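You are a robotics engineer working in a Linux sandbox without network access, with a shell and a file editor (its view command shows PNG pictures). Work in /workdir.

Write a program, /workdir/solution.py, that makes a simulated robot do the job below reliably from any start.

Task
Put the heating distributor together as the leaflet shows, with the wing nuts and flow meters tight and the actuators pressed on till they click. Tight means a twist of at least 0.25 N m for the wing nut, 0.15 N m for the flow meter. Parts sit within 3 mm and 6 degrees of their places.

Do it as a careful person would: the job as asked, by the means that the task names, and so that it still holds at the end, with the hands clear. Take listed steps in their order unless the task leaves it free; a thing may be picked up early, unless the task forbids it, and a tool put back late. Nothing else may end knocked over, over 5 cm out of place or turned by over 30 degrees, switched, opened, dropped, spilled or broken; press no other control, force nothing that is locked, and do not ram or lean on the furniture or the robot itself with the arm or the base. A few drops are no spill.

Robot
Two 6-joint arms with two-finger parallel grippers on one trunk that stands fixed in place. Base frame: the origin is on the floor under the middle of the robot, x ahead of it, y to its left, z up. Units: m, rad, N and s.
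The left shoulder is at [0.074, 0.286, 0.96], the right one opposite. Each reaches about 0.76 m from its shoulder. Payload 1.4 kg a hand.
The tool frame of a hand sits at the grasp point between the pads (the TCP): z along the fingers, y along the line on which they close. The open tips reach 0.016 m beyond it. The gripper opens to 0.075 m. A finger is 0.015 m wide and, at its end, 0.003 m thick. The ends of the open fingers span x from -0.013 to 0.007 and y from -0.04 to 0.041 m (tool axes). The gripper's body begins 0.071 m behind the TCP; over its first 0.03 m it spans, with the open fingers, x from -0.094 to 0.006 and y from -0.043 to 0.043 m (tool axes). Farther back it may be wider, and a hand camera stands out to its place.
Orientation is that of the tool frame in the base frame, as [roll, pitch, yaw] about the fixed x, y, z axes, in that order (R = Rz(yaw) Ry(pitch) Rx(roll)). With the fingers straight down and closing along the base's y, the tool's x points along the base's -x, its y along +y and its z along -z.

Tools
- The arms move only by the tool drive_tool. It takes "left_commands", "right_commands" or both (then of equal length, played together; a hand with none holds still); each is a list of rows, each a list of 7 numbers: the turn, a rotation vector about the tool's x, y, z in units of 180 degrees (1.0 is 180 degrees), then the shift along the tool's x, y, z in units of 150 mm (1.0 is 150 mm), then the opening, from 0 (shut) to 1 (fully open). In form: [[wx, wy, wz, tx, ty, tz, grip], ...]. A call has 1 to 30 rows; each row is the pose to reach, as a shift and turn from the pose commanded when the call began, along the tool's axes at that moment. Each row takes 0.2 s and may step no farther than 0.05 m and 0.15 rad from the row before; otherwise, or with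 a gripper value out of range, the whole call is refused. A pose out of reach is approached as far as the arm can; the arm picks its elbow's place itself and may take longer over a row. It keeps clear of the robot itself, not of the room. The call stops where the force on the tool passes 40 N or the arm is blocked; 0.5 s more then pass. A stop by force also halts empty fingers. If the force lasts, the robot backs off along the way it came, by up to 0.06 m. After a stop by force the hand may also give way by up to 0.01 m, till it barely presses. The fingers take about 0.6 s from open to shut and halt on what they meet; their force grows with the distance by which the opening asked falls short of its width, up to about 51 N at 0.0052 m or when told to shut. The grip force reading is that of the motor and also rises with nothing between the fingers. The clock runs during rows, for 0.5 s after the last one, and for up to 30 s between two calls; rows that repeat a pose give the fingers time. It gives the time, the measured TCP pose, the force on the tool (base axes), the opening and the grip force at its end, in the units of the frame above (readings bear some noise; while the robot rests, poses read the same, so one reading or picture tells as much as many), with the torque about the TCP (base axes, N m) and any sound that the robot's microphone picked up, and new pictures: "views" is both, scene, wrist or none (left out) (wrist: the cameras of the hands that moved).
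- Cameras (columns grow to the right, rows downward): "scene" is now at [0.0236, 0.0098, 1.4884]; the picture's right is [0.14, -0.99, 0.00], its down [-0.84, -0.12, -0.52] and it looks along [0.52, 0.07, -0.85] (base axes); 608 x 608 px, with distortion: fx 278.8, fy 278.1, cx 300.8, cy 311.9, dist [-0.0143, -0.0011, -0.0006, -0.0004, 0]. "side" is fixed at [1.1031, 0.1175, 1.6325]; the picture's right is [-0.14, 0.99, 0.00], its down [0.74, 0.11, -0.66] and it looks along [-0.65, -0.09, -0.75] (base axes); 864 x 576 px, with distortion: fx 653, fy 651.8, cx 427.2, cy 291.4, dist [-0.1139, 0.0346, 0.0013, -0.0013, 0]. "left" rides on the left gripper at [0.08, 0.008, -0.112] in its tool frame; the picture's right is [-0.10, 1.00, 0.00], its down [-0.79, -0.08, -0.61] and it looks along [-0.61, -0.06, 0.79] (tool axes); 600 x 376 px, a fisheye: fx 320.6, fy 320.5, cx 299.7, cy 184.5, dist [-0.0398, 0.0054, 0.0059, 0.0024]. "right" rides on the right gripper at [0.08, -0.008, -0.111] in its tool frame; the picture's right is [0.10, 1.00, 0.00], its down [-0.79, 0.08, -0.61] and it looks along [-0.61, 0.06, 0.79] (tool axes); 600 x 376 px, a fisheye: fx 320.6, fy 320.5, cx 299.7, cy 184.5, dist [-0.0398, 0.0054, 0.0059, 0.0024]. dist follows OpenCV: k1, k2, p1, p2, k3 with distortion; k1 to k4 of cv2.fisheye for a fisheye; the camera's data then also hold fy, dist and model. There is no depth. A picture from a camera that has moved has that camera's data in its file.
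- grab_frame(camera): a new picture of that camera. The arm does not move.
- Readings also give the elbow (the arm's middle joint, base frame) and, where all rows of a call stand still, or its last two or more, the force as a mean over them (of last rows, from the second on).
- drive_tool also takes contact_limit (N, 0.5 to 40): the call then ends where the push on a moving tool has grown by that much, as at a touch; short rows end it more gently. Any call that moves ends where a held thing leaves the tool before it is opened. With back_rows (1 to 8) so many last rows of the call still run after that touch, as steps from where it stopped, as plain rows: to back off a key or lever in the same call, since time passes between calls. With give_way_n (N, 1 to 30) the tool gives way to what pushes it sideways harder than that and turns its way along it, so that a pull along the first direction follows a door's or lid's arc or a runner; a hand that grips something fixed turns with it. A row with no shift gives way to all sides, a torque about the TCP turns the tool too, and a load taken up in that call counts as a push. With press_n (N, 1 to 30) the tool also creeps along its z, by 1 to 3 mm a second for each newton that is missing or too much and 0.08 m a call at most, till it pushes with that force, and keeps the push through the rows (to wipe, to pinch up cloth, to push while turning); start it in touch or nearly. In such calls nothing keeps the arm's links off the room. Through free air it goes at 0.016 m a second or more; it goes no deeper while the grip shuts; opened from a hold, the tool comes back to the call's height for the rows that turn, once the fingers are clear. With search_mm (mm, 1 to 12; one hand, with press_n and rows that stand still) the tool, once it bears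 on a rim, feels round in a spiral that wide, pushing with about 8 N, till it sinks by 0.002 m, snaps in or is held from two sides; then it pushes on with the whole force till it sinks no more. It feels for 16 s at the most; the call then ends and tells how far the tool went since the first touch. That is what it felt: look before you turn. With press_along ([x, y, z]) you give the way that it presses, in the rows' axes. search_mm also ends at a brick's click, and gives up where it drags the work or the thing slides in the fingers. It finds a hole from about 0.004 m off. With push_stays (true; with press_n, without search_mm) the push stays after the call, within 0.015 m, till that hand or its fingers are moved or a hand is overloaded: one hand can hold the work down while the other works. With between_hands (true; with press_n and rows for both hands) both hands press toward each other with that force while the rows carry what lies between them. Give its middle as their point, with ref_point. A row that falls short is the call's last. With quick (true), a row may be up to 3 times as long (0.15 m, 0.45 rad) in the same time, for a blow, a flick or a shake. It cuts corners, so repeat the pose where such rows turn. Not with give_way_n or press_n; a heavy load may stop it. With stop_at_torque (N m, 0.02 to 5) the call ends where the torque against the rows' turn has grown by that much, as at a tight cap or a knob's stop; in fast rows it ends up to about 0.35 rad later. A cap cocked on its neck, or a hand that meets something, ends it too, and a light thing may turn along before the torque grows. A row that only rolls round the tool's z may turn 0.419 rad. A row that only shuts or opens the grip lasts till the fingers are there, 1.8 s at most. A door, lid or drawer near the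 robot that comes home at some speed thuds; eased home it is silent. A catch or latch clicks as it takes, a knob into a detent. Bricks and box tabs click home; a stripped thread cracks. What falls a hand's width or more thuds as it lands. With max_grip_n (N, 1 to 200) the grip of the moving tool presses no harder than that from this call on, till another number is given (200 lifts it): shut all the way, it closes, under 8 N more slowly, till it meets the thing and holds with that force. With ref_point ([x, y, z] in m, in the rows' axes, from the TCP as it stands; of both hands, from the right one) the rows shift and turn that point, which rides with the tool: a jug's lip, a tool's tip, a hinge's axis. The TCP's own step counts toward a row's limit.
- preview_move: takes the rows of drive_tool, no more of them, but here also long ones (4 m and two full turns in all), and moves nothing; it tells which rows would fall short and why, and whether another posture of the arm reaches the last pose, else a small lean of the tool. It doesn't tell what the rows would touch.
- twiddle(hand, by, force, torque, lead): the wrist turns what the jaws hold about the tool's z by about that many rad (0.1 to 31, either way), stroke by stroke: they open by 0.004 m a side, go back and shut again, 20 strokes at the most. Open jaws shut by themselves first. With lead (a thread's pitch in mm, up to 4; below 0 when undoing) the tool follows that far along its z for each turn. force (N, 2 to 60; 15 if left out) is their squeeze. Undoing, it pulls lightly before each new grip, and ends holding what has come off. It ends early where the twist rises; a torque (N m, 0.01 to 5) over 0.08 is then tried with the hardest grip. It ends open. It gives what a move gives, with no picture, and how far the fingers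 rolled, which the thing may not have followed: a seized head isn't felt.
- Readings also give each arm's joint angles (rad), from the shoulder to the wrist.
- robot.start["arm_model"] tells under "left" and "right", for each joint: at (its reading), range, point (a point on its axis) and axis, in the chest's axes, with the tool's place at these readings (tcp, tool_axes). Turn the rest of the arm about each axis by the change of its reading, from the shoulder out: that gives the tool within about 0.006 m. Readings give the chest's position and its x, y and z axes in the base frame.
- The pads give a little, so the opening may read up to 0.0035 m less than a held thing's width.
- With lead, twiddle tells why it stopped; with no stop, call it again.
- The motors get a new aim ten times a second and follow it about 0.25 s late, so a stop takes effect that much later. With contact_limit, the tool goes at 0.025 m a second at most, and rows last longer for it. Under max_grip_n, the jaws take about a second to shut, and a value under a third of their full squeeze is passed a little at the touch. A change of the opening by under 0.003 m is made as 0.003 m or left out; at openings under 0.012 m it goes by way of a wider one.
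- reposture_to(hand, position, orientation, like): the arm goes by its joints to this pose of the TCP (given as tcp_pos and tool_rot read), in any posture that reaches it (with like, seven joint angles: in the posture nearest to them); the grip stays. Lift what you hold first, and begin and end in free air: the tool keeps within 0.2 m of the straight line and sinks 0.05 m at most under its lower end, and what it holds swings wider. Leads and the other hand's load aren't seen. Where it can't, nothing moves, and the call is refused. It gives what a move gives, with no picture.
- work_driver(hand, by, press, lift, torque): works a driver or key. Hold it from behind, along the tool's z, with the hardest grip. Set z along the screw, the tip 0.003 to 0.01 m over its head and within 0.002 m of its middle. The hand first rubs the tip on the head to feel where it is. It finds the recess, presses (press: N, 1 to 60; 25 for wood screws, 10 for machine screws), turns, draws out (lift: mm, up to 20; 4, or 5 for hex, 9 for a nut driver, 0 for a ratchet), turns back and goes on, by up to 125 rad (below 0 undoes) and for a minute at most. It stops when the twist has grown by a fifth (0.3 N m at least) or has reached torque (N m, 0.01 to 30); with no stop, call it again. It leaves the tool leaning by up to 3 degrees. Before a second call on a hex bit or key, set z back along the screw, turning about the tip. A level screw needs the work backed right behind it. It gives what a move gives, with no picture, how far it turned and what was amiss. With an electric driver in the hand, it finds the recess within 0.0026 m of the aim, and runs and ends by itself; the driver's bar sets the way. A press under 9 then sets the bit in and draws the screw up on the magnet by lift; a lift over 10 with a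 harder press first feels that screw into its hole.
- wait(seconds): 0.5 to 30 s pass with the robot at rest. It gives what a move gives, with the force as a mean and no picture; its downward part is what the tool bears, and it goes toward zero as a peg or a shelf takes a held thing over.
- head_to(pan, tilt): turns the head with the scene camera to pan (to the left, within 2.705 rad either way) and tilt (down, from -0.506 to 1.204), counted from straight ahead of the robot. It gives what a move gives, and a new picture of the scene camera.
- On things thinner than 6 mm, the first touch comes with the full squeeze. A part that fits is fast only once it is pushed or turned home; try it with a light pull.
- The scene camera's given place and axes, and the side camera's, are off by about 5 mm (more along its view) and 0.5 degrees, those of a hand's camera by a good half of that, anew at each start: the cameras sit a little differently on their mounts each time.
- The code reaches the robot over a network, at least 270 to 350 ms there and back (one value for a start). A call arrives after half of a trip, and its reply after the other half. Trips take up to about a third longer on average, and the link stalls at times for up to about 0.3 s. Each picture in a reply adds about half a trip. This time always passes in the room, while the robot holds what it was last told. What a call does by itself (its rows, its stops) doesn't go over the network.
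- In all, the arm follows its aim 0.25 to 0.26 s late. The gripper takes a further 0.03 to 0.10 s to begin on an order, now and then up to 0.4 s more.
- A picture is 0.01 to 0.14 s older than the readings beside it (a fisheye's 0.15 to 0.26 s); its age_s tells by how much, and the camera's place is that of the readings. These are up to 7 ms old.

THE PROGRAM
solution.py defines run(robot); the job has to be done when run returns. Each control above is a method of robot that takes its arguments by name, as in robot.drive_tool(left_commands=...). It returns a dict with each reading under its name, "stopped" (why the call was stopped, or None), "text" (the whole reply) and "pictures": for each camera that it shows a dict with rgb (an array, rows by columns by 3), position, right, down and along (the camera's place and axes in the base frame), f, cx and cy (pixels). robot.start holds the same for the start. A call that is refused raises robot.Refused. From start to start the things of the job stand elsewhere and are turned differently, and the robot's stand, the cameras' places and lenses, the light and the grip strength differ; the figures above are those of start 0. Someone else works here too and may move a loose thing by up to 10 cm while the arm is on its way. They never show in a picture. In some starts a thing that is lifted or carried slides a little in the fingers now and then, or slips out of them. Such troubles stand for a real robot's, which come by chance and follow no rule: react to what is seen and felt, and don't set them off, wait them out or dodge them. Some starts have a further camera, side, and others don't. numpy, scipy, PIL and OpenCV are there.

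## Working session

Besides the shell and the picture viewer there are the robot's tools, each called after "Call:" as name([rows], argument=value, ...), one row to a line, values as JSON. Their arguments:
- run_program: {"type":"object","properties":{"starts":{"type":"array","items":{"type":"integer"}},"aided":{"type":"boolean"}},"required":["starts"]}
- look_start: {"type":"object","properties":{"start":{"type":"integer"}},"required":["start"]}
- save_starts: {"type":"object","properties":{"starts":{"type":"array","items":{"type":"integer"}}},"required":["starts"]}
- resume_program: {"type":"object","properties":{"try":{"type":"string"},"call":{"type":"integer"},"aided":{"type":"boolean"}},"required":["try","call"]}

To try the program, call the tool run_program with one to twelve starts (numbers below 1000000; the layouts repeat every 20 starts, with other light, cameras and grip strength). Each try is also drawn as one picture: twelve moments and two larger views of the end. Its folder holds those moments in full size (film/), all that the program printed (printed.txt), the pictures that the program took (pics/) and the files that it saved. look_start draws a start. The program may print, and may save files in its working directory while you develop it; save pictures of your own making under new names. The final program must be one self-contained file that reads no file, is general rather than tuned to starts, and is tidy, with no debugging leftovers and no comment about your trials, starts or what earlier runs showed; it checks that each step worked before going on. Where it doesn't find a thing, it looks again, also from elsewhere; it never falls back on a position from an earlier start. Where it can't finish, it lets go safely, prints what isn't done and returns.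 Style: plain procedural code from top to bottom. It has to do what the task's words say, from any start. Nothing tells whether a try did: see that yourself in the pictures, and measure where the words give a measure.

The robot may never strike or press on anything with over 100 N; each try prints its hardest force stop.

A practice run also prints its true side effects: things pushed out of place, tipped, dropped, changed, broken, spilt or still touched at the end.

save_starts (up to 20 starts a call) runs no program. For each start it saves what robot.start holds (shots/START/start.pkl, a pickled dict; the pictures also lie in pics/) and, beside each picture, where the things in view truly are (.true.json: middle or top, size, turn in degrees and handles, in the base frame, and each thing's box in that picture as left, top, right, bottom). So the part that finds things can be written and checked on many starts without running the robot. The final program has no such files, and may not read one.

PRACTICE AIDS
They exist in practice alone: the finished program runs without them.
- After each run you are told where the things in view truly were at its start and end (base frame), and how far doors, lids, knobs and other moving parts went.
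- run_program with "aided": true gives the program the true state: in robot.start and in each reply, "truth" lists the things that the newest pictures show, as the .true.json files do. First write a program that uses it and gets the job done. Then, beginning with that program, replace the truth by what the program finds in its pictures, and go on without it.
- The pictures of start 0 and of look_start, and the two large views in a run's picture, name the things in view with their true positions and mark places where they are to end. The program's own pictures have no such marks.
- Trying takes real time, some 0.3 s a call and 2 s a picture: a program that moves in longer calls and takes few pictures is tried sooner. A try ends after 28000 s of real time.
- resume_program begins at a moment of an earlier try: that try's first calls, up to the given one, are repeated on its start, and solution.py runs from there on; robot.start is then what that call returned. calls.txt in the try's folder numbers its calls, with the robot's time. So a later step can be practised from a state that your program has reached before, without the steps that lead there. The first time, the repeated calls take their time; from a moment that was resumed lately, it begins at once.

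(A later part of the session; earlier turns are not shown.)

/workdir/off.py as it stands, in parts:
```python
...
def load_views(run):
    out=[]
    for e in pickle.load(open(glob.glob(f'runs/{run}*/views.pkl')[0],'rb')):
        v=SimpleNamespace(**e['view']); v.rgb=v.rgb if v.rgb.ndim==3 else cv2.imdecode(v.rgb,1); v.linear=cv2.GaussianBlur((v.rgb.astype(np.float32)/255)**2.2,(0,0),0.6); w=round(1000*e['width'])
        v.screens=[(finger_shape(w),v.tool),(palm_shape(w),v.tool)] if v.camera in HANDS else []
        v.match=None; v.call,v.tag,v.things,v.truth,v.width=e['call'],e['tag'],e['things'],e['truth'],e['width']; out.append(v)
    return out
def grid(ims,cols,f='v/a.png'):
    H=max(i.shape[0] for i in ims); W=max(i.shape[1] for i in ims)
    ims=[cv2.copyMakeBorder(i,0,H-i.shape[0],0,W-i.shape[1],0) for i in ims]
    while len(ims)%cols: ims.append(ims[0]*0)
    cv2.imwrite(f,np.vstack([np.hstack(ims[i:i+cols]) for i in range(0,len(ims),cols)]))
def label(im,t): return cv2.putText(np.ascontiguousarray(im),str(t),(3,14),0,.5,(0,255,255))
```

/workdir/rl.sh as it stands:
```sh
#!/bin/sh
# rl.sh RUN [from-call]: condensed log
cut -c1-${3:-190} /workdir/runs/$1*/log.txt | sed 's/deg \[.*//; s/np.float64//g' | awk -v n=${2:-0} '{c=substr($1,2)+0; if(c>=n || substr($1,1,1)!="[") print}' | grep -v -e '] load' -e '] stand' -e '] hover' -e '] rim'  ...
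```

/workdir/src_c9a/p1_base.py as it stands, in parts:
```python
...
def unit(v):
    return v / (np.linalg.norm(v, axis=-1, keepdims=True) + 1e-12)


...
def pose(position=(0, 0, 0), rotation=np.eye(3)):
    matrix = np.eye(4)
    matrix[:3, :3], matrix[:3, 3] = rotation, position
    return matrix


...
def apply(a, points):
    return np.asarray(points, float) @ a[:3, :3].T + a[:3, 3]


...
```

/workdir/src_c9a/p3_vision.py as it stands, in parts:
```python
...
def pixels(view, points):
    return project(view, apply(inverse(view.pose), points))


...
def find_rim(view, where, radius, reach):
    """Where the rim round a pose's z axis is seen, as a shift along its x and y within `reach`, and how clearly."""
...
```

View /workdir/v/a.png

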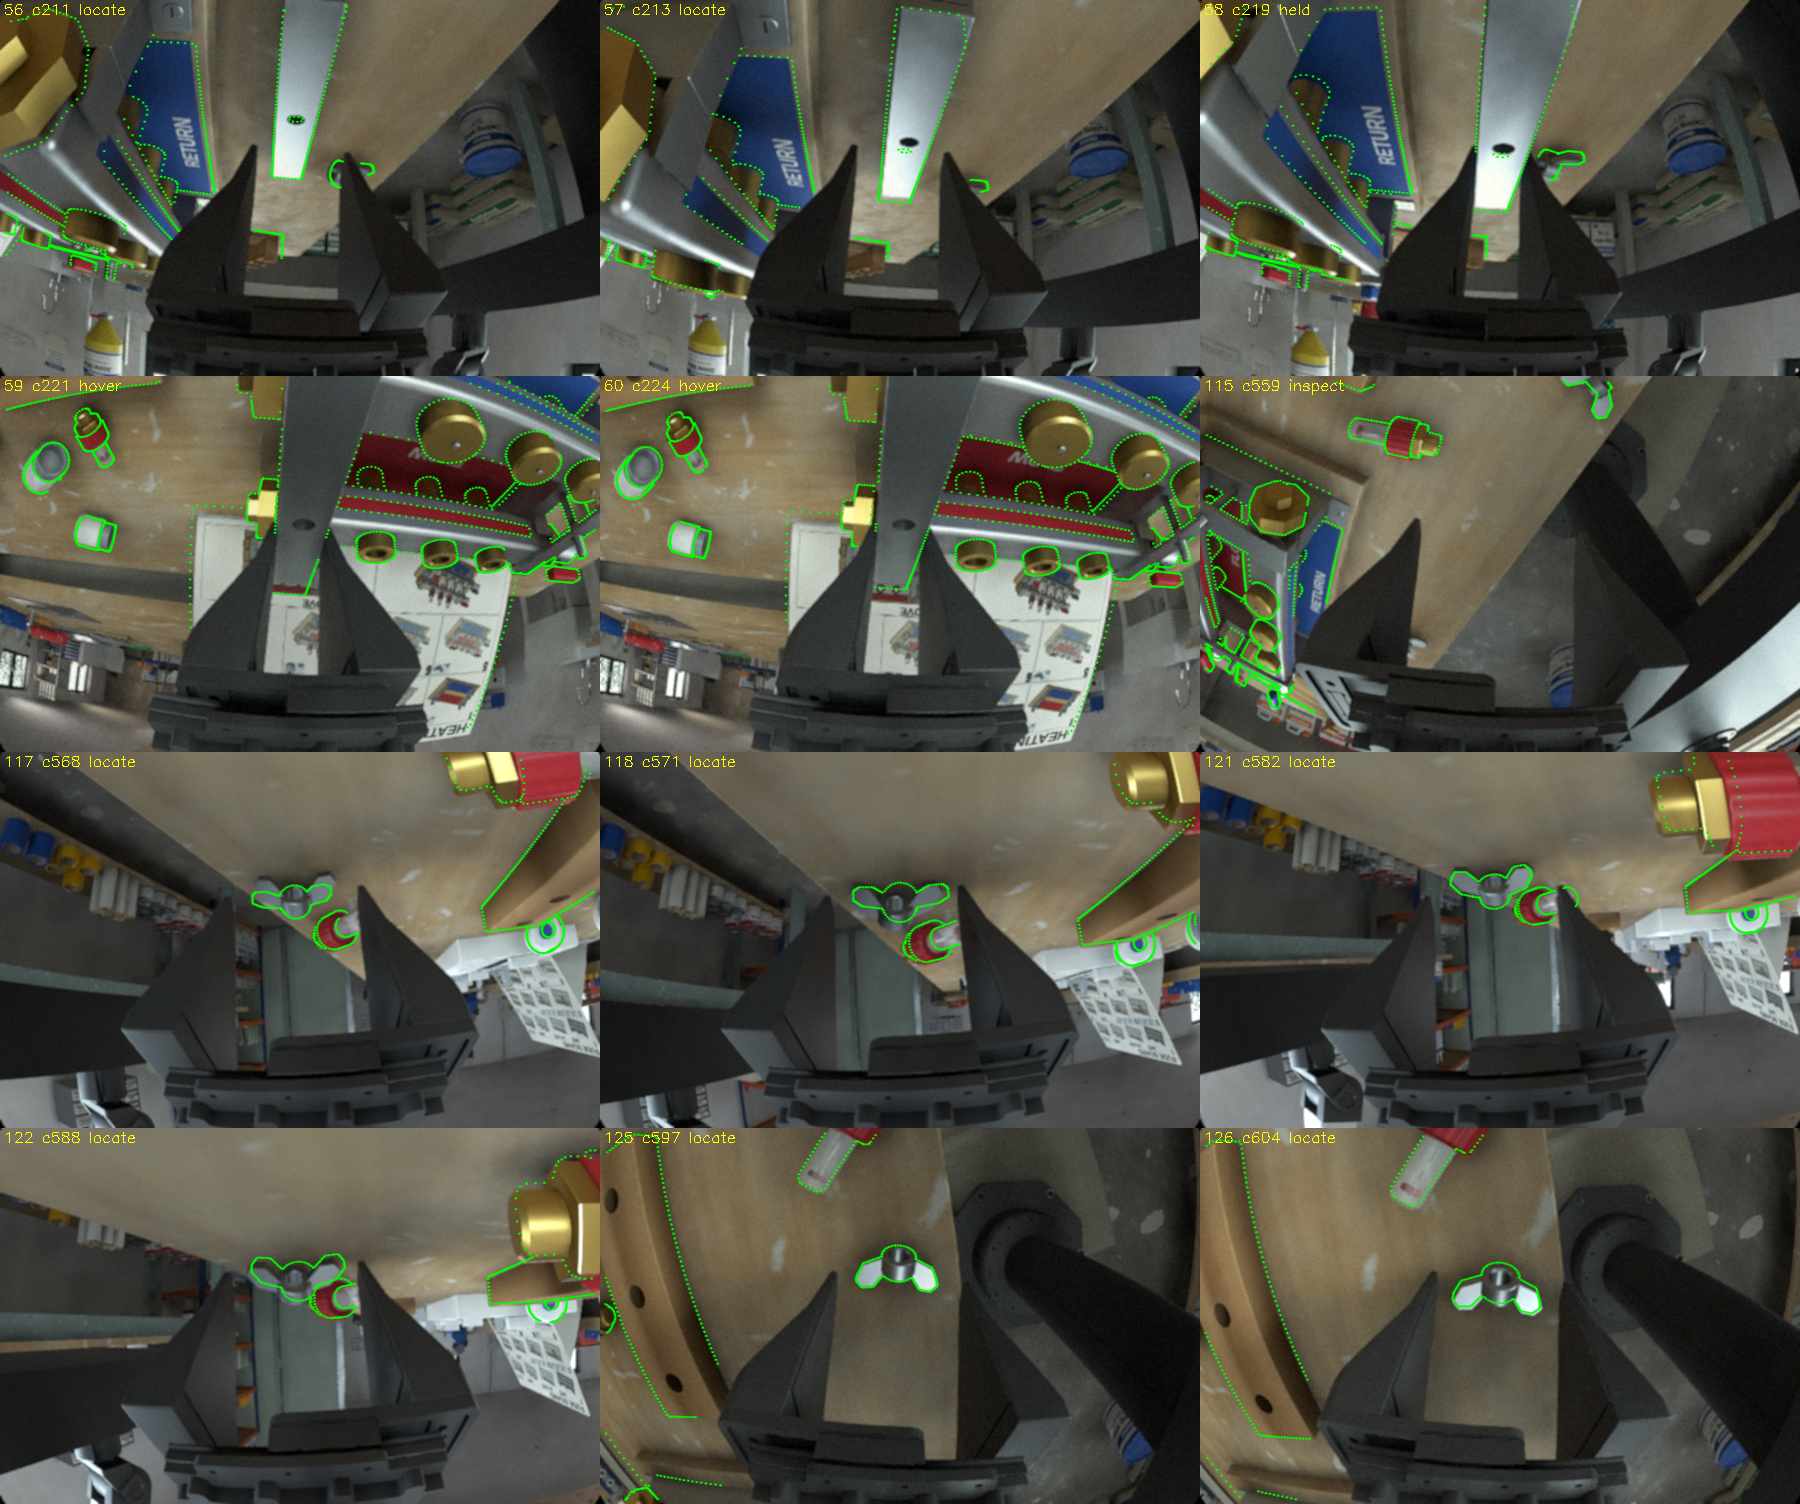

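```bash
cd /workdir && for s in 0 3 14; do echo "== $s"; grep -B4 -e 'DONE nut' -e 'DONE meter' runs/042_start$s/log.txt | grep -e STROKE | sed 's/astray//; s/np.float64//g' | cut -c1-110 | sed 's/STROKE //'; done
```

```text
== 0
[765 t1576] nut 2080.0 0.0151 0.0151 twist 0.11  [-0.4 -1.1  1. ] ([0.54, 0.165, 0.841], -72.0, 0)
[770 t1592] nut 2160.0 0.0151 0.0151 twist 0.08  [ 1.1 -0.2 -0.8] ([0.54, 0.165, 0.841], -172.0, 0)
[772 t1597] nut 2240.0 0.0151 0.0156 twist 0.6  [ 0.6 -1.2  0.4] ([0.54, 0.165, 0.841], 117.0, 0)
[777 t1611] nut 2260.0 0.0221 0.0218 twist 0.78  [-1.6  3.3 -0.5] ([0.54, 0.165, 0.841], 91.0, 0)
[972 t2066] nut 1610.0 0.0151 0.0151 twist 0.1  [ 3.8 -0.9 -0. ] ([0.539, -0.046, 0.841], -133.0, 0)
[974 t2071] nut 1680.0 0.0151 0.0151 twist 0.13  [ 2.1 -2.   1.9] ([0.539, -0.046, 0.841], 157.0, 0)
[980 t2088] nut 1750.0 0.0164 0.0182 twist 0.74  [ 2.5 -2.1 -1.5] ([0.539, -0.046, 0.841], 58.0, 0)
[982 t2091] nut 1767.5 0.0164 0.0203 twist 1.12  [ 1.9 -2.7 -0.5] ([0.539, -0.046, 0.841], 47.0, 0)
[1101 t2376] meter 990.0 0.0247 0.0247 twist 0.1  [ 0.  -0.8  1.1] 
[1105 t2388] meter 1045.0 0.025 0.025 twist 0.1  [1.8 0.2 0.3] 
[1106 t2391] meter 1100.0 0.025 0.025 twist 0.38  [ 2.3 -0.7  1.5] 
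[1110 t2402] meter 1118.3 0.025 0.0247 twist 0.33  [-0.3  0.9  1.8] 
[1233 t2694] meter 1000.0 0.025 0.025 twist 0.07  [0.8 0.1 0.9] 
[1237 t2705] meter 1050.0 0.025 0.025 twist 0.09  [0.6 0.  0.3] 
[1238 t2708] meter 1100.0 0.025 0.0252 twist 0.55  [ 0.4 -0.   1.2] 
[1242 t2719] meter 1120.0 0.025 0.0247 twist 0.44  [-1.   0.3  0.5] 
[1376 t3028] meter 1050.0 0.025 0.025 twist 0.08  [ 1.8 -0.8  0.2] 
[1377 t3031] meter 1100.0 0.025 0.025 twist 0.29  [ 0.3 -0.9  3.7] 
[1381 t3041] meter 1120.0 0.025 0.025 twist 0.37  [1.3 0.5 0.9] 
[1382 t3043] meter 1140.0 0.025 0.025 twist 0.5  [ 1.  -0.3  1.5] 
== 3
[343 t828] nut 2160.0 0.0152 0.0152 twist 0.17  [-3.6 -0.2  0.5] ([0.511, 0.311, 0.841], -106.0, 0)
[349 t846] nut 2250.0 0.0152 0.0155 twist 0.49  [-1.6 -1.5  0.7] ([0.511, 0.311, 0.841], -156.0, 0)
[351 t849] nut 2268.0 0.0152 0.0155 twist 0.65  [-3.  -1.2  0.3] ([0.511, 0.311, 0.841], -171.0, 0)
[353 t852] nut 2286.0 0.0152 0.0164 twist 0.73  [-2.7 -0.8  0.4] ([0.511, 0.311, 0.841], 173.0, 0)
[538 t1301] nut 2070.0 0.0152 0.0149 twist 0.1  [-0.   0.2  1.1] ([0.492, 0.101, 0.841], 176.0, 0)
[540 t1305] nut 2160.0 0.0152 0.0149 twist 0.28  [0.4 0.2 0.2] ([0.492, 0.101, 0.841], 87.0, 0)
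[546 t1324] nut 2250.0 0.0152 0.0174 twist 0.87  [0.9 0.6 0.4] ([0.492, 0.101, 0.841], 12.0, 0)
[548 t1327] nut 2268.0 0.0152 0.0183 twist 1.05  [ 0.6  1.2 -0.5] ([0.492, 0.101, 0.841], -3.0, 0)
[636 t1566] meter 1120.0 0.0251 0.0248 twist 0.64  [-2.4  0.2  1.9] 
[640 t1578] meter 1140.0 0.0248 0.0245 twist 0.33  [ 0.1  0.6 -3. ] 
[641 t1580] meter 1160.0 0.0248 0.0248 twist 0.51  [-2.4  0.9 -1.5] 
[642 t1582] meter 1180.0 0.0248 0.0251 twist 0.52  [-4.   1.4 -0.8] 
[735 t1815] meter 930.0 0.0251 0.0251 twist 0.09  [ 3.1  0.4 -1.5] 
[739 t1829] meter 1007.5 0.0248 0.0251 twist 0.13  [ 0.9  1.6 -1.2] 
[740 t1833] meter 1085.0 0.0248 0.0251 twist 0.34  [ 2.8  0.1 -1. ] 
[744 t1846] meter 1104.4 0.0248 0.0251 twist 0.43  [-2.7  0.7  0.3] 
[853 t2127] meter 975.0 0.0251 0.0251 twist 0.12  [ 1.7  1.5 -1. ] 
[854 t2130] meter 1050.0 0.0251 0.0251 twist 0.08  [ 3.1  0.4 -0.5] 
[858 t2144] meter 1125.0 0.0248 0.0248 twist 0.35  [-0.6  1.3 -0.8] 
[859 t2146] meter 1143.8 0.0248 0.0251 twist 0.58  [-2.9  1.3  0.6] 
== 14
[408 t967] nut 2180.0 0.0152 0.0152 twist 0.48  [0.4 1.2 0.7] ([0.513, 0.294, 0.841], -87.0, 0)
[410 t970] nut 2200.0 0.0152 0.0155 twist 0.33  [0.7 0.7 0.5] ([0.513, 0.294, 0.841], -107.0, 0)
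[412 t973] nut 2220.0 0.0152 0.0162 twist 0.75  [ 1.1  0.6 -0. ] ([0.513, 0.294, 0.841], -120.0, 0)
[414 t975] nut 2240.0 0.0152 0.0182 twist 0.89  [ 2.5  0.4 -0.1] ([0.513, 0.294, 0.841], -131.0, 0)
[591 t1394] nut 1968.7 0.0224 0.0 twist -0.01  [-13.9  16.2   2.6] ([0.524, 0.084, 0.841], 106.0, 0)
[596 t1402] nut 1987.5 0.0281 0.0224 twist 1.0  [ 1.2 -0.7 -1.5] ([0.524, 0.084, 0.841], 77.0, 0)
[598 t1404] nut 2006.2 0.0281 0.0234 twist 1.23  [ 2.1 -1.7 -2.2] ([0.524, 0.084, 0.841], 62.0, 0)
[713 t1675] meter 975.0 0.0251 0.0251 twist 0.08  [-0.4 -0.5 -0. ] 
[714 t1678] meter 1040.0 0.0251 0.0251 twist 0.08  [-0.7 -0.9  1.5] 
[718 t1690] meter 1105.0 0.0248 0.0248 twist 0.64  [ 0.1 -0.3  2.2] 
[719 t1692] meter 1121.3 0.0248 0.0248 twist 0.48  [ 0.6 -0.7  2. ] 
[837 t1980] meter 997.5 0.0248 0.0248 twist 0.1  [ 1.1 -0.4  0.9] 
[838 t1984] meter 1050.0 0.0248 0.0251 twist 0.11  [ 0.7 -0.6  1.5] 
[842 t1995] meter 1102.5 0.0251 0.0248 twist 0.45  [-4.4 -0.3  3.1] 
[843 t1997] meter 1120.0 0.0251 0.0251 twist 0.56  [-2.5 -0.4  2.1] 
[972 t2308] meter 997.5 0.0248 0.0248 twist 0.07  [-0.2 -1.   0.9] 
[973 t2311] meter 1050.0 0.0248 0.0248 twist 0.12  [-0.9 -0.8  2.1] 
[977 t2323] meter 1102.5 0.0251 0.0248 twist 0.49  [-0.6 -0.6  1.9] 
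[978 t2325] meter 1120.0 0.0251 0.0251 twist 0.55  [ 0.5 -1.   0.8] 
```

```bash
cd /workdir && for s in 3 14; do echo "== $s"; ./rl.sh 042_start$s 0 140 | grep -e plan -e SETBACK -e PECK -e '>>' -e aside -e drag| sed 's/array//; s/; the commanded pose is now the measured one//' | cut -c1-125; done
```

```text
== 3
[61 t180] aside meter right False [ 0.582  -0.02    0.7531]
[81 t228] plan red bar left 1  0.034 [-9.  0.  7.] 0.0 10/48 -> 10/48 [0.5564 0.2001 0.807 ] 4.8
[108 t279] PECK red bar 0 [-0. -0.] [-0.1  0.5] True -10.0 ('true', ([-16.8,  -0.3,   7. ]), (-95.0, 2))
[114 t289] plan blue bar left 1  0.034 [-12.   0.   7.] 0.0 20/58 -> 20/58 [0.4488 0.2093 0.8075] 4.8
[131 t326] PECK blue bar 0 [-0. -0.] [-1.   0.4] True -12.1 ('true', ([-19.3,   0.1,   5. ]), (-95.0, 2))
[137 t336] plan strap left 1  0.022 [ 0.  5. 20.] 0.0 5/43 -> 5/43 [0.5122 0.3109 0.8141] 4.0
[159 t382] PECK strap 0 [-0. -0.] [-0.3 -0.2] True -7.5 ('true', ([-1.4, -0.3, 21.5]), (-95.0, 1))
[166 t393] plan strap left 1  0.022 [-0. -4. 21.] 0.0 15/53 -> 15/53 [0.4923 0.1021 0.8135] 4.1
[183 t427] PECK strap 0 [-0. -0.] [0.3 0.6] True -9.6 ('true', ([-0.5, -0.9, 19.5]), (84.0, 2))
[190 t439] plan nut left 2  0.041 [-0.  8. 20.] -0.0 40/78 -> 36/4 [0.3387 0.1777 0.742 ] 9.5
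[216 t496] plan nut left 1  0.016 [ 2. -0. 19.] 0.0 20/58 -> 20/58 [0.511  0.3098 0.8383] 4.1
[236 t534] PECK nut 0 [-0. -0.] [-0.2 -0. ] True -7.4 ('true', ([-0.5,  0.8, 19.5]), (-110.0, 0))
[239 t540] stroke plan nut left 0.0 90.0 180.0
[356 t858] plan nut right 2  0.041 [ 0.  8. 16.] 0.0 10/28 -> 51/89 [ 0.34   -0.1051  0.744 ] 9.5
[377 t910] plan nut left 1  0.016 [ 0. -0. 18.] 0.0 15/53 -> 15/53 [0.4928 0.1035 0.8378] 4.1
[403 t966] PECK nut 0 [-0. -0.] [-0.5  0.1] False -3.9 ('true', ([-4.5, -1.2, 27.5]), (100.0, 1))
[410 t975] PECK nut 1 [1.2 0.3] [1.  0.4] False -4.3 ('true', ([-3.5, -1.2, 27.5]), (99.0, 1))
[418 t987] PECK nut 2 [-1.5 -0.6] [-1.3 -0.7] False -4.3 ('true', ([-5.5, -1.3, 27.5]), (99.0, 1))
[430 t1004] PECK nut 3 [ 0.6 -0.9] [ 0.6 -0.7] False -4.1 ('true', ([-4.4, -2.2, 27.5]), (100.0, 3))
[438 t1016] PECK nut 4 [2.4 0.6] [2.4 0.9] True -11.2 ('true', ([-0.6,  0.1, 19.5]), (99.0, 3))
[441 t1022] stroke plan nut left 8.0 90.0 180.0
[551 t1333] plan meter left 2  0.026 [ 0.  7. 25.] -0.0 10/28 -> 10/28 [ 0.34   -0.012   0.7531] 9.6
[567 t1371] plan meter left 1  0.026 [-0.  6. 33.] -0.0 50/88 -> 40/4 [0.56   0.2499 0.8307] 5.1
[593 t1423] PECK meter 0 [-0. -0.] [ 0.1 -0.4] True -4.2 ('true', ([-0.1,  0.1, 37. ]), (-114.0, 0))
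[597 t1428] stroke plan meter left 24.0 80.0 160.0
[645 t1588] plan meter left 2  0.026 [-0.  8. 31.] -0.0 35/73 -> 35/73 [ 0.34   -0.012   0.7531] 11.6
[666 t1633] plan meter left 1  0.026 [-0.  6. 33.] -0.0 50/88 -> 40/4 [0.5517 0.1501 0.8302] 6.4
[696 t1691] PECK meter 0 [-0. -0.] [-0.2  0.4] True -4.8 ('true', ([ 0.3, -0.1, 37. ]), (-114.0, 0))
[700 t1696] stroke plan meter left 40.0 75.0 155.0
[747 t1851] plan meter right 2  0.026 [ 0.  8. 22.] 0.0 30/68 -> 30/68 [0.34   0.148  0.7531] 14.0
[773 t1923] plan meter left 1  0.026 [ 0.  7. 31.] 0.0 35/4 -> 55/93 [0.5557 0.1997 0.8295] 9.0
[810 t1993] PECK meter 0 [-0. -0.] [-0.3 -0.2] True -3.6 ('true', ([ 0.1, -0.5, 37. ]), (179.0, 0))
[814 t1999] stroke plan meter left 16.0 75.0 150.0
[862 t2151] plan actuator right 2  0.04 [ 0.  6. 33.] 0.0 0/38 -> 0/38 [ 0.3531 -0.0427  0.7601] 8.6
[880 t2208] plan actuator left 1  0.04 [-0.  4. 39.] -0.0 55/92 -> 35/5 [0.452  0.2592 0.8246] 4.0
[909 t2270] PECK actuator 0 [-0. -0.] [-0.2 -0.3] True -11.3 ('true', ([ 0.9,  0.2, 28. ]), (-99.0, 4))
[920 t2292]    >> drive_tool {} None | heard: snap
[922 t2298] plan actuator right 2  0.04 [-0.  7. 36.] -0.0 20/58 -> 20/58 [ 0.5762 -0.06    0.7601] 8.9
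[939 t2339] plan actuator left 1  0.04 [-0.  4. 39.] -0.0 55/93 -> 35/4 [0.4473 0.2118 0.8253] 4.0
[965 t2396] PECK actuator 0 [-0. -0.] [0.4 0.1] True -10.3 ('true', ([ 0. ,  0.5, 30. ]), (-100.0, 3))
[977 t2419]    >> drive_tool {} None | heard: snap
[979 t2425] plan actuator right 2 rough 0.04 [ 2.  6. 19.] -0.0 42/78 -> 42/78 [ 0.3531 -0.0027  0.7601] 15.0
[1003 t2498] plan actuator left 1  0.04 [-0.  6. 38.] -0.0 40/78 -> 50/13 [0.4429 0.1618 0.8258] 4.0
[1031 t2549] PECK actuator 0 [-0. -0.] [0.2 0. ] True -7.3 ('true', ([ 1.3, -0.1, 33. ]), (-115.0, 2))
[1045 t2577]    >> drive_tool {} None | heard: snap
== 14
[58 t180] aside meter left True [0.3123 0.204  0.7531]
[76 t222] aside actuator right True [ 0.61   -0.1138  0.7601]
[80 t240] SETBACK the actuator is not where it was
[82 t247] aside actuator right True [ 0.61   -0.1138  0.7601]
[103 t287] plan red bar left 1  0.034 [-13.   0.   7.] 0.0 25/63 -> 25/63 [0.5743 0.1927 0.807 ] 6.1
[133 t344] PECK red bar 0 [-0. -0.] [ 0.6 -0.2] True -8.0 ('true', ([-16.2,  -1.1,  10. ]), (-87.0, 1))
[139 t355] plan blue bar left 1  0.034 [-15.   0.   7.] 0.0 10/47 -> 10/48 [0.461  0.1875 0.8057] 4.7
[158 t395] PECK blue bar 0 [-0. -0.] [0.1 0.1] True -8.2 ('true', ([-17. ,  -1.2,   8. ]), (-87.0, 1))
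[165 t407] plan strap left 1  0.022 [-0. -4. 21.] 0.0 11/49 -> 10/48 [0.5143 0.2951 0.814 ] 4.5
[178 t433]    >> drive_tool {} stopped in row 8 (left hand): the held thing left the tool | 
[179 t438] SETBACK the strap slipped from the fingers
[182 t443] plan strap left 1  0.022 [-0. -4. 21.] 0.0 10/48 -> 10/48 [0.5143 0.2951 0.814 ] 4.1
[199 t474] PECK strap 0 [-0. -0.] [-0.2 -0.1] True -7.9 ('true', ([ 0.8, -1.5, 20.5]), (93.0, 1))
[206 t486] plan strap left 1  0.022 [-0. -3. 21.] 0.0 20/58 -> 20/58 [0.5244 0.0846 0.8125] 4.5
[223 t519] PECK strap 0 [-0. -0.] [0.1 0.6] True -6.3 ('true', ([ 0.1, -1.5, 21.5]), (93.0, 1))
[230 t530] plan nut right 2  0.041 [-0.  9. 20.] -0.0 35/73 -> 26/12 [ 0.3375 -0.0556  0.744 ] 9.7
[265 t604] plan nut left 1  0.016 [ 0. -0. 18.] 0.0 15/53 -> 15/53 [0.5145 0.2934 0.838 ] 4.1
[288 t656] PECK nut 0 [-0. -0.] [-0.4 -0.4] False -3.1 ('true', ([-3.3, -2.3, 27.5]), (-43.0, 1))
[299 t672] PECK nut 1 [0.6 0.9] [0.6 1.4] True -11.0 ('true', ([-0.2, -0.5, 18.5]), (-45.0, 0))
[302 t678] stroke plan nut left 8.0 90.0 180.0
[417 t981] plan nut right 2  0.041 [ 0.  9. 17.] 0.0 35/4 -> 41/78 [ 0.3387 -0.1423  0.742 ] 9.3
[443 t1038] plan nut left 1  0.016 [-2.  0. 19.] 0.0 20/58 -> 20/58 [0.5258 0.0862 0.8372] 4.5
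[470 t1094] PECK nut 0 [-0. -0.] [ 0.  -0.3] False -2.5 ('true', ([-0. , -3.5, 27.5]), (169.0, 0))
[486 t1117] PECK nut 1 [0.3 1.2] [0.5 1.5] True -10.7 ('true', ([ 0.1, -0.5, 18.5]), (171.0, 0))
[489 t1122] stroke plan nut left 32.0 75.0 150.0
[496 t1136]    >> drive_tool {} stopped in row 7 (left hand): the held thing left the tool | 
[587 t1386]    >> drive_tool {'max_grip_n': 25} stopped in row 3 (left hand): the held thing left the tool; the commanded pos
[589 t1390]    >> drive_tool {} stopped in row 6 (left hand): the held thing left the tool | 
[601 t1410] plan meter left 2  0.026 [ 0.  8. 22.] 0.0 25/62 -> 25/63 [0.34   0.252  0.7531] 13.2
[619 t1455] plan meter left 1  0.026 [ 0.  7. 31.] 0.0 35/4 -> 55/92 [0.5778 0.1425 0.8305] 8.8
[650 t1513] PECK meter 0 [-0. -0.] [0.4 0.2] False -1.3 ('true', ([-0.8,  1.5, 40. ]), (136.0, 1))
[658 t1524] PECK meter 1 [-0.9  0.9] [-1.   0.5] False -1.2 ('true', ([-0.8,  1.5, 41. ]), (136.0, 1))
[665 t1534] PECK meter 2 [ 0.6 -1.2] [ 0.3 -1. ] True -3.9 ('true', ([ 0.1,  0.5, 37. ]), (135.0, 0))
[669 t1540] stroke plan meter left 40.0 65.0 130.0
[722 t1698] plan meter right 2  0.026 [ 0.  8. 22.] 0.0 30/68 -> 30/68 [0.34   0.148  0.7531] 13.7
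[748 t1766] plan meter left 1  0.026 [ 0.  7. 31.] 0.0 35/4 -> 55/92 [0.5748 0.1925 0.83  ] 9.0
[781 t1827] PECK meter 0 [-0. -0.] [-0.1 -0.4] True -3.0 ('true', ([ 0. ,  0.1, 37. ]), (-131.0, 0))
[785 t1832] stroke plan meter left 32.0 40.0 105.0
[846 t2002] plan meter right 2  0.026 [ 0.  8. 21.] 0.0 34/72 -> 35/73 [0.34   0.148  0.7531] 13.9
[871 t2074] plan meter left 1  0.026 [ 0.  7. 31.] 0.0 35/4 -> 55/92 [0.5721 0.2424 0.8301] 8.8
[915 t2152] PECK meter 0 [-0. -0.] [-0.2  0.4] True -3.1 ('true', ([-0.1, -0.3, 37. ]), (119.0, 0))
[919 t2158] stroke plan meter left 40.0 30.0 105.0
[981 t2330] plan actuator right 2  0.04 [ 0.  6. 37.] 0.0 30/8 -> 60/98 [0.34 0.06 0.74] 9.4
[1005 t2403] plan actuator left 1  0.04 [-2.  0. 37.] 0.0 30/8 -> 30/9 [0.4624 0.237  0.8254] 4.0
[1030 t2456] PECK actuator 0 [-0. -0.] [-0.3 -0.1] True -8.1 ('true', ([ 1. ,  0.7, 28. ]), (119.0, 3))
[1041 t2478]    >> drive_tool {} None | heard: snap
[1043 t2484] plan actuator left 1  0.04 [-0.  6. 38.] -0.0 45/83 -> 45/8 [0.4669 0.1368 0.8247] 4.0
[1065 t2525] PECK actuator 0 [-0. -0.] [ 0.5 -0.3] True -9.5 ('true', ([ 0.1,  0.5, 28. ]), (-132.0, 1))
[1079 t2551]    >> drive_tool {} None | heard: snap
[1081 t2557] plan actuator right 3 rough 0.052 [-6.  7. 26.] -0.0 35/73 -> 35/73 [ 0.55   -0.1138  0.7601] 19.0
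[1103 t2607] plan actuator right 2  0.04 [ 0.  6. 37.] 0.0 35/4 -> 55/93 [0.34 0.06 0.74] 8.5
[1118 t2635]    >> drive_tool {} stopped in row 8 (right hand): the held thing left the tool | 
[1119 t2639] SETBACK the actuator slipped from the fingers
[1124 t2651] plan actuator right 2  0.04 [-0.  4. 39.] -0.0 55/92 -> 35/4 [ 0.34 -0.06  0.74] 8.9
[1132 t2667] SETBACK the actuator is not where it was
[1135 t2676] plan actuator right 2  0.04 [-0.  4. 39.] -0.0 55/92 -> 35/4 [ 0.34 -0.06  0.74] 11.9
[1140 t2687] SETBACK the actuator is not where it was
[1143 t2695] plan actuator right 3  0.04 [-0.  6. 38.] -0.0 40/77 -> 40/78 [ 0.55   -0.1138  0.7601] 12.8
[1165 t2737] plan actuator right 2  0.04 [ 0.  6. 37.] 0.0 35/4 -> 55/93 [0.34 0.06 0.74] 8.5
[1186 t2793] plan actuator left 1  0.04 [-1.  0. 38.] 0.0 15/53 -> 15/53 [0.4646 0.1865 0.8253] 4.0
[1203 t2826] PECK actuator 0 [-0. -0.] [-0.1 -0. ] True -9.9 ('true', ([ 0. ,  0.1, 28. ]), (-1.0, 2))
[1214 t2846]    >> drive_tool {} None | heard: snap
```

```bash
cd /workdir
cat > r1.py <<'E'
from off import *
def find_rim2(view, where, radius, reach):
    angles = np.linspace(0, 2 * np.pi, 36, endpoint=False)
    circle = radius*np.column_stack([np.cos(angles), np.sin(angles), 0 * angles])
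    shifts = np.stack(np.meshgrid(*[np.arange(-r, r + 1e-6, 0.00025) for r in reach], [0]), -1).reshape(-1, 1, 3)
    rim = pixels(view, apply(where, shifts + circle))
    normal = unit(np.roll(rim, 1, 1) - np.roll(rim, -1, 1))[..., ::-1] * [1, -1]
    shown = np.log(view.linear + 0.003).mean(2)
    inner, outer = [cv2.remap(shown, (rim + side * normal).astype(np.float32), None, cv2.INTER_LINEAR) for side in (-1.1, 1.1)]
    step = np.abs(ndimage.uniform_filter1d(outer - inner, 3, axis=1, mode='wrap'))
    clear = (step / (step + 0.3)).mean(1)
    far=np.abs(shifts[:,0,1]-shifts[clear.argmax(),0,1])>0.007
    return shifts[clear.argmax(), 0], clear.max(), clear[far].max()
ims=[]
for run in ('042_start0','042_start3','042_start13','042_start14'):
    V=load_views(run); nh=0
    for v in V:
        if v.tag not in('locate','held','hover'): continue
        st=[P for k,P in v.things if k=='strap']
        P=min(st,key=lambda P:np.linalg.norm(P[:3,3]-v.tool[:3,3]))
        d=np.linalg.norm(P[:3,3]-v.tool[:3,3])
        if d>0.07 or (P[2,3]>0.8 and d>0.03) or abs(opening_:=v.width-0.0216)>0.002 and v.tag!='locate' or v.call>550: continue
        if v.tag=='locate' and v.width<0.03: continue
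        if v.tag=='hover':
            nh+=1
            if nh>4 and nh%6: continue
        W=P@pose(0.015*Z)
        s,c,c2=find_rim2(v,W,0.0047,(0.0015,0.016))
        s1,c1=find_rim(v,W,0.0047,(0.001,0.006))
        up=unit(v.pose[:3,3]-P[:3,3])@P[:3,2]
        u=pixels(v,apply(W,s)); sc=3; x0,y0=int(u[0])-30,int(u[1])-25
        im=cv2.resize(np.pad(v.rgb[:,:,::-1],((50,50),(50,50),(0,0)))[y0+50:y0+100,x0+50:x0+110],None,fx=sc,fy=sc,interpolation=cv2.INTER_CUBIC)
        for a in np.linspace(0,6.28,14):
            p=(pixels(v,apply(W,s+0.0047*np.array([np.cos(a),np.sin(a),0])))-[x0,y0]+.5)*sc-.5
            cv2.circle(im,(int(p[0]*16),int(p[1]*16)),10,(0,255,0),-1,cv2.LINE_AA,4)
        label(im,'%s %d %s'%(run[9:],v.call,v.tag[:3])); cv2.putText(im,'%.2f/%.2f y%.1f u%.2f'%(c,c2,s[1]*1000,up),(2,140),0,.42,(0,255,255))
        ims.append(im)
print(len(ims)); grid(ims[:70],10)
E
OMP_NUM_THREADS=1 python3 r1.py
```

```text
59
```

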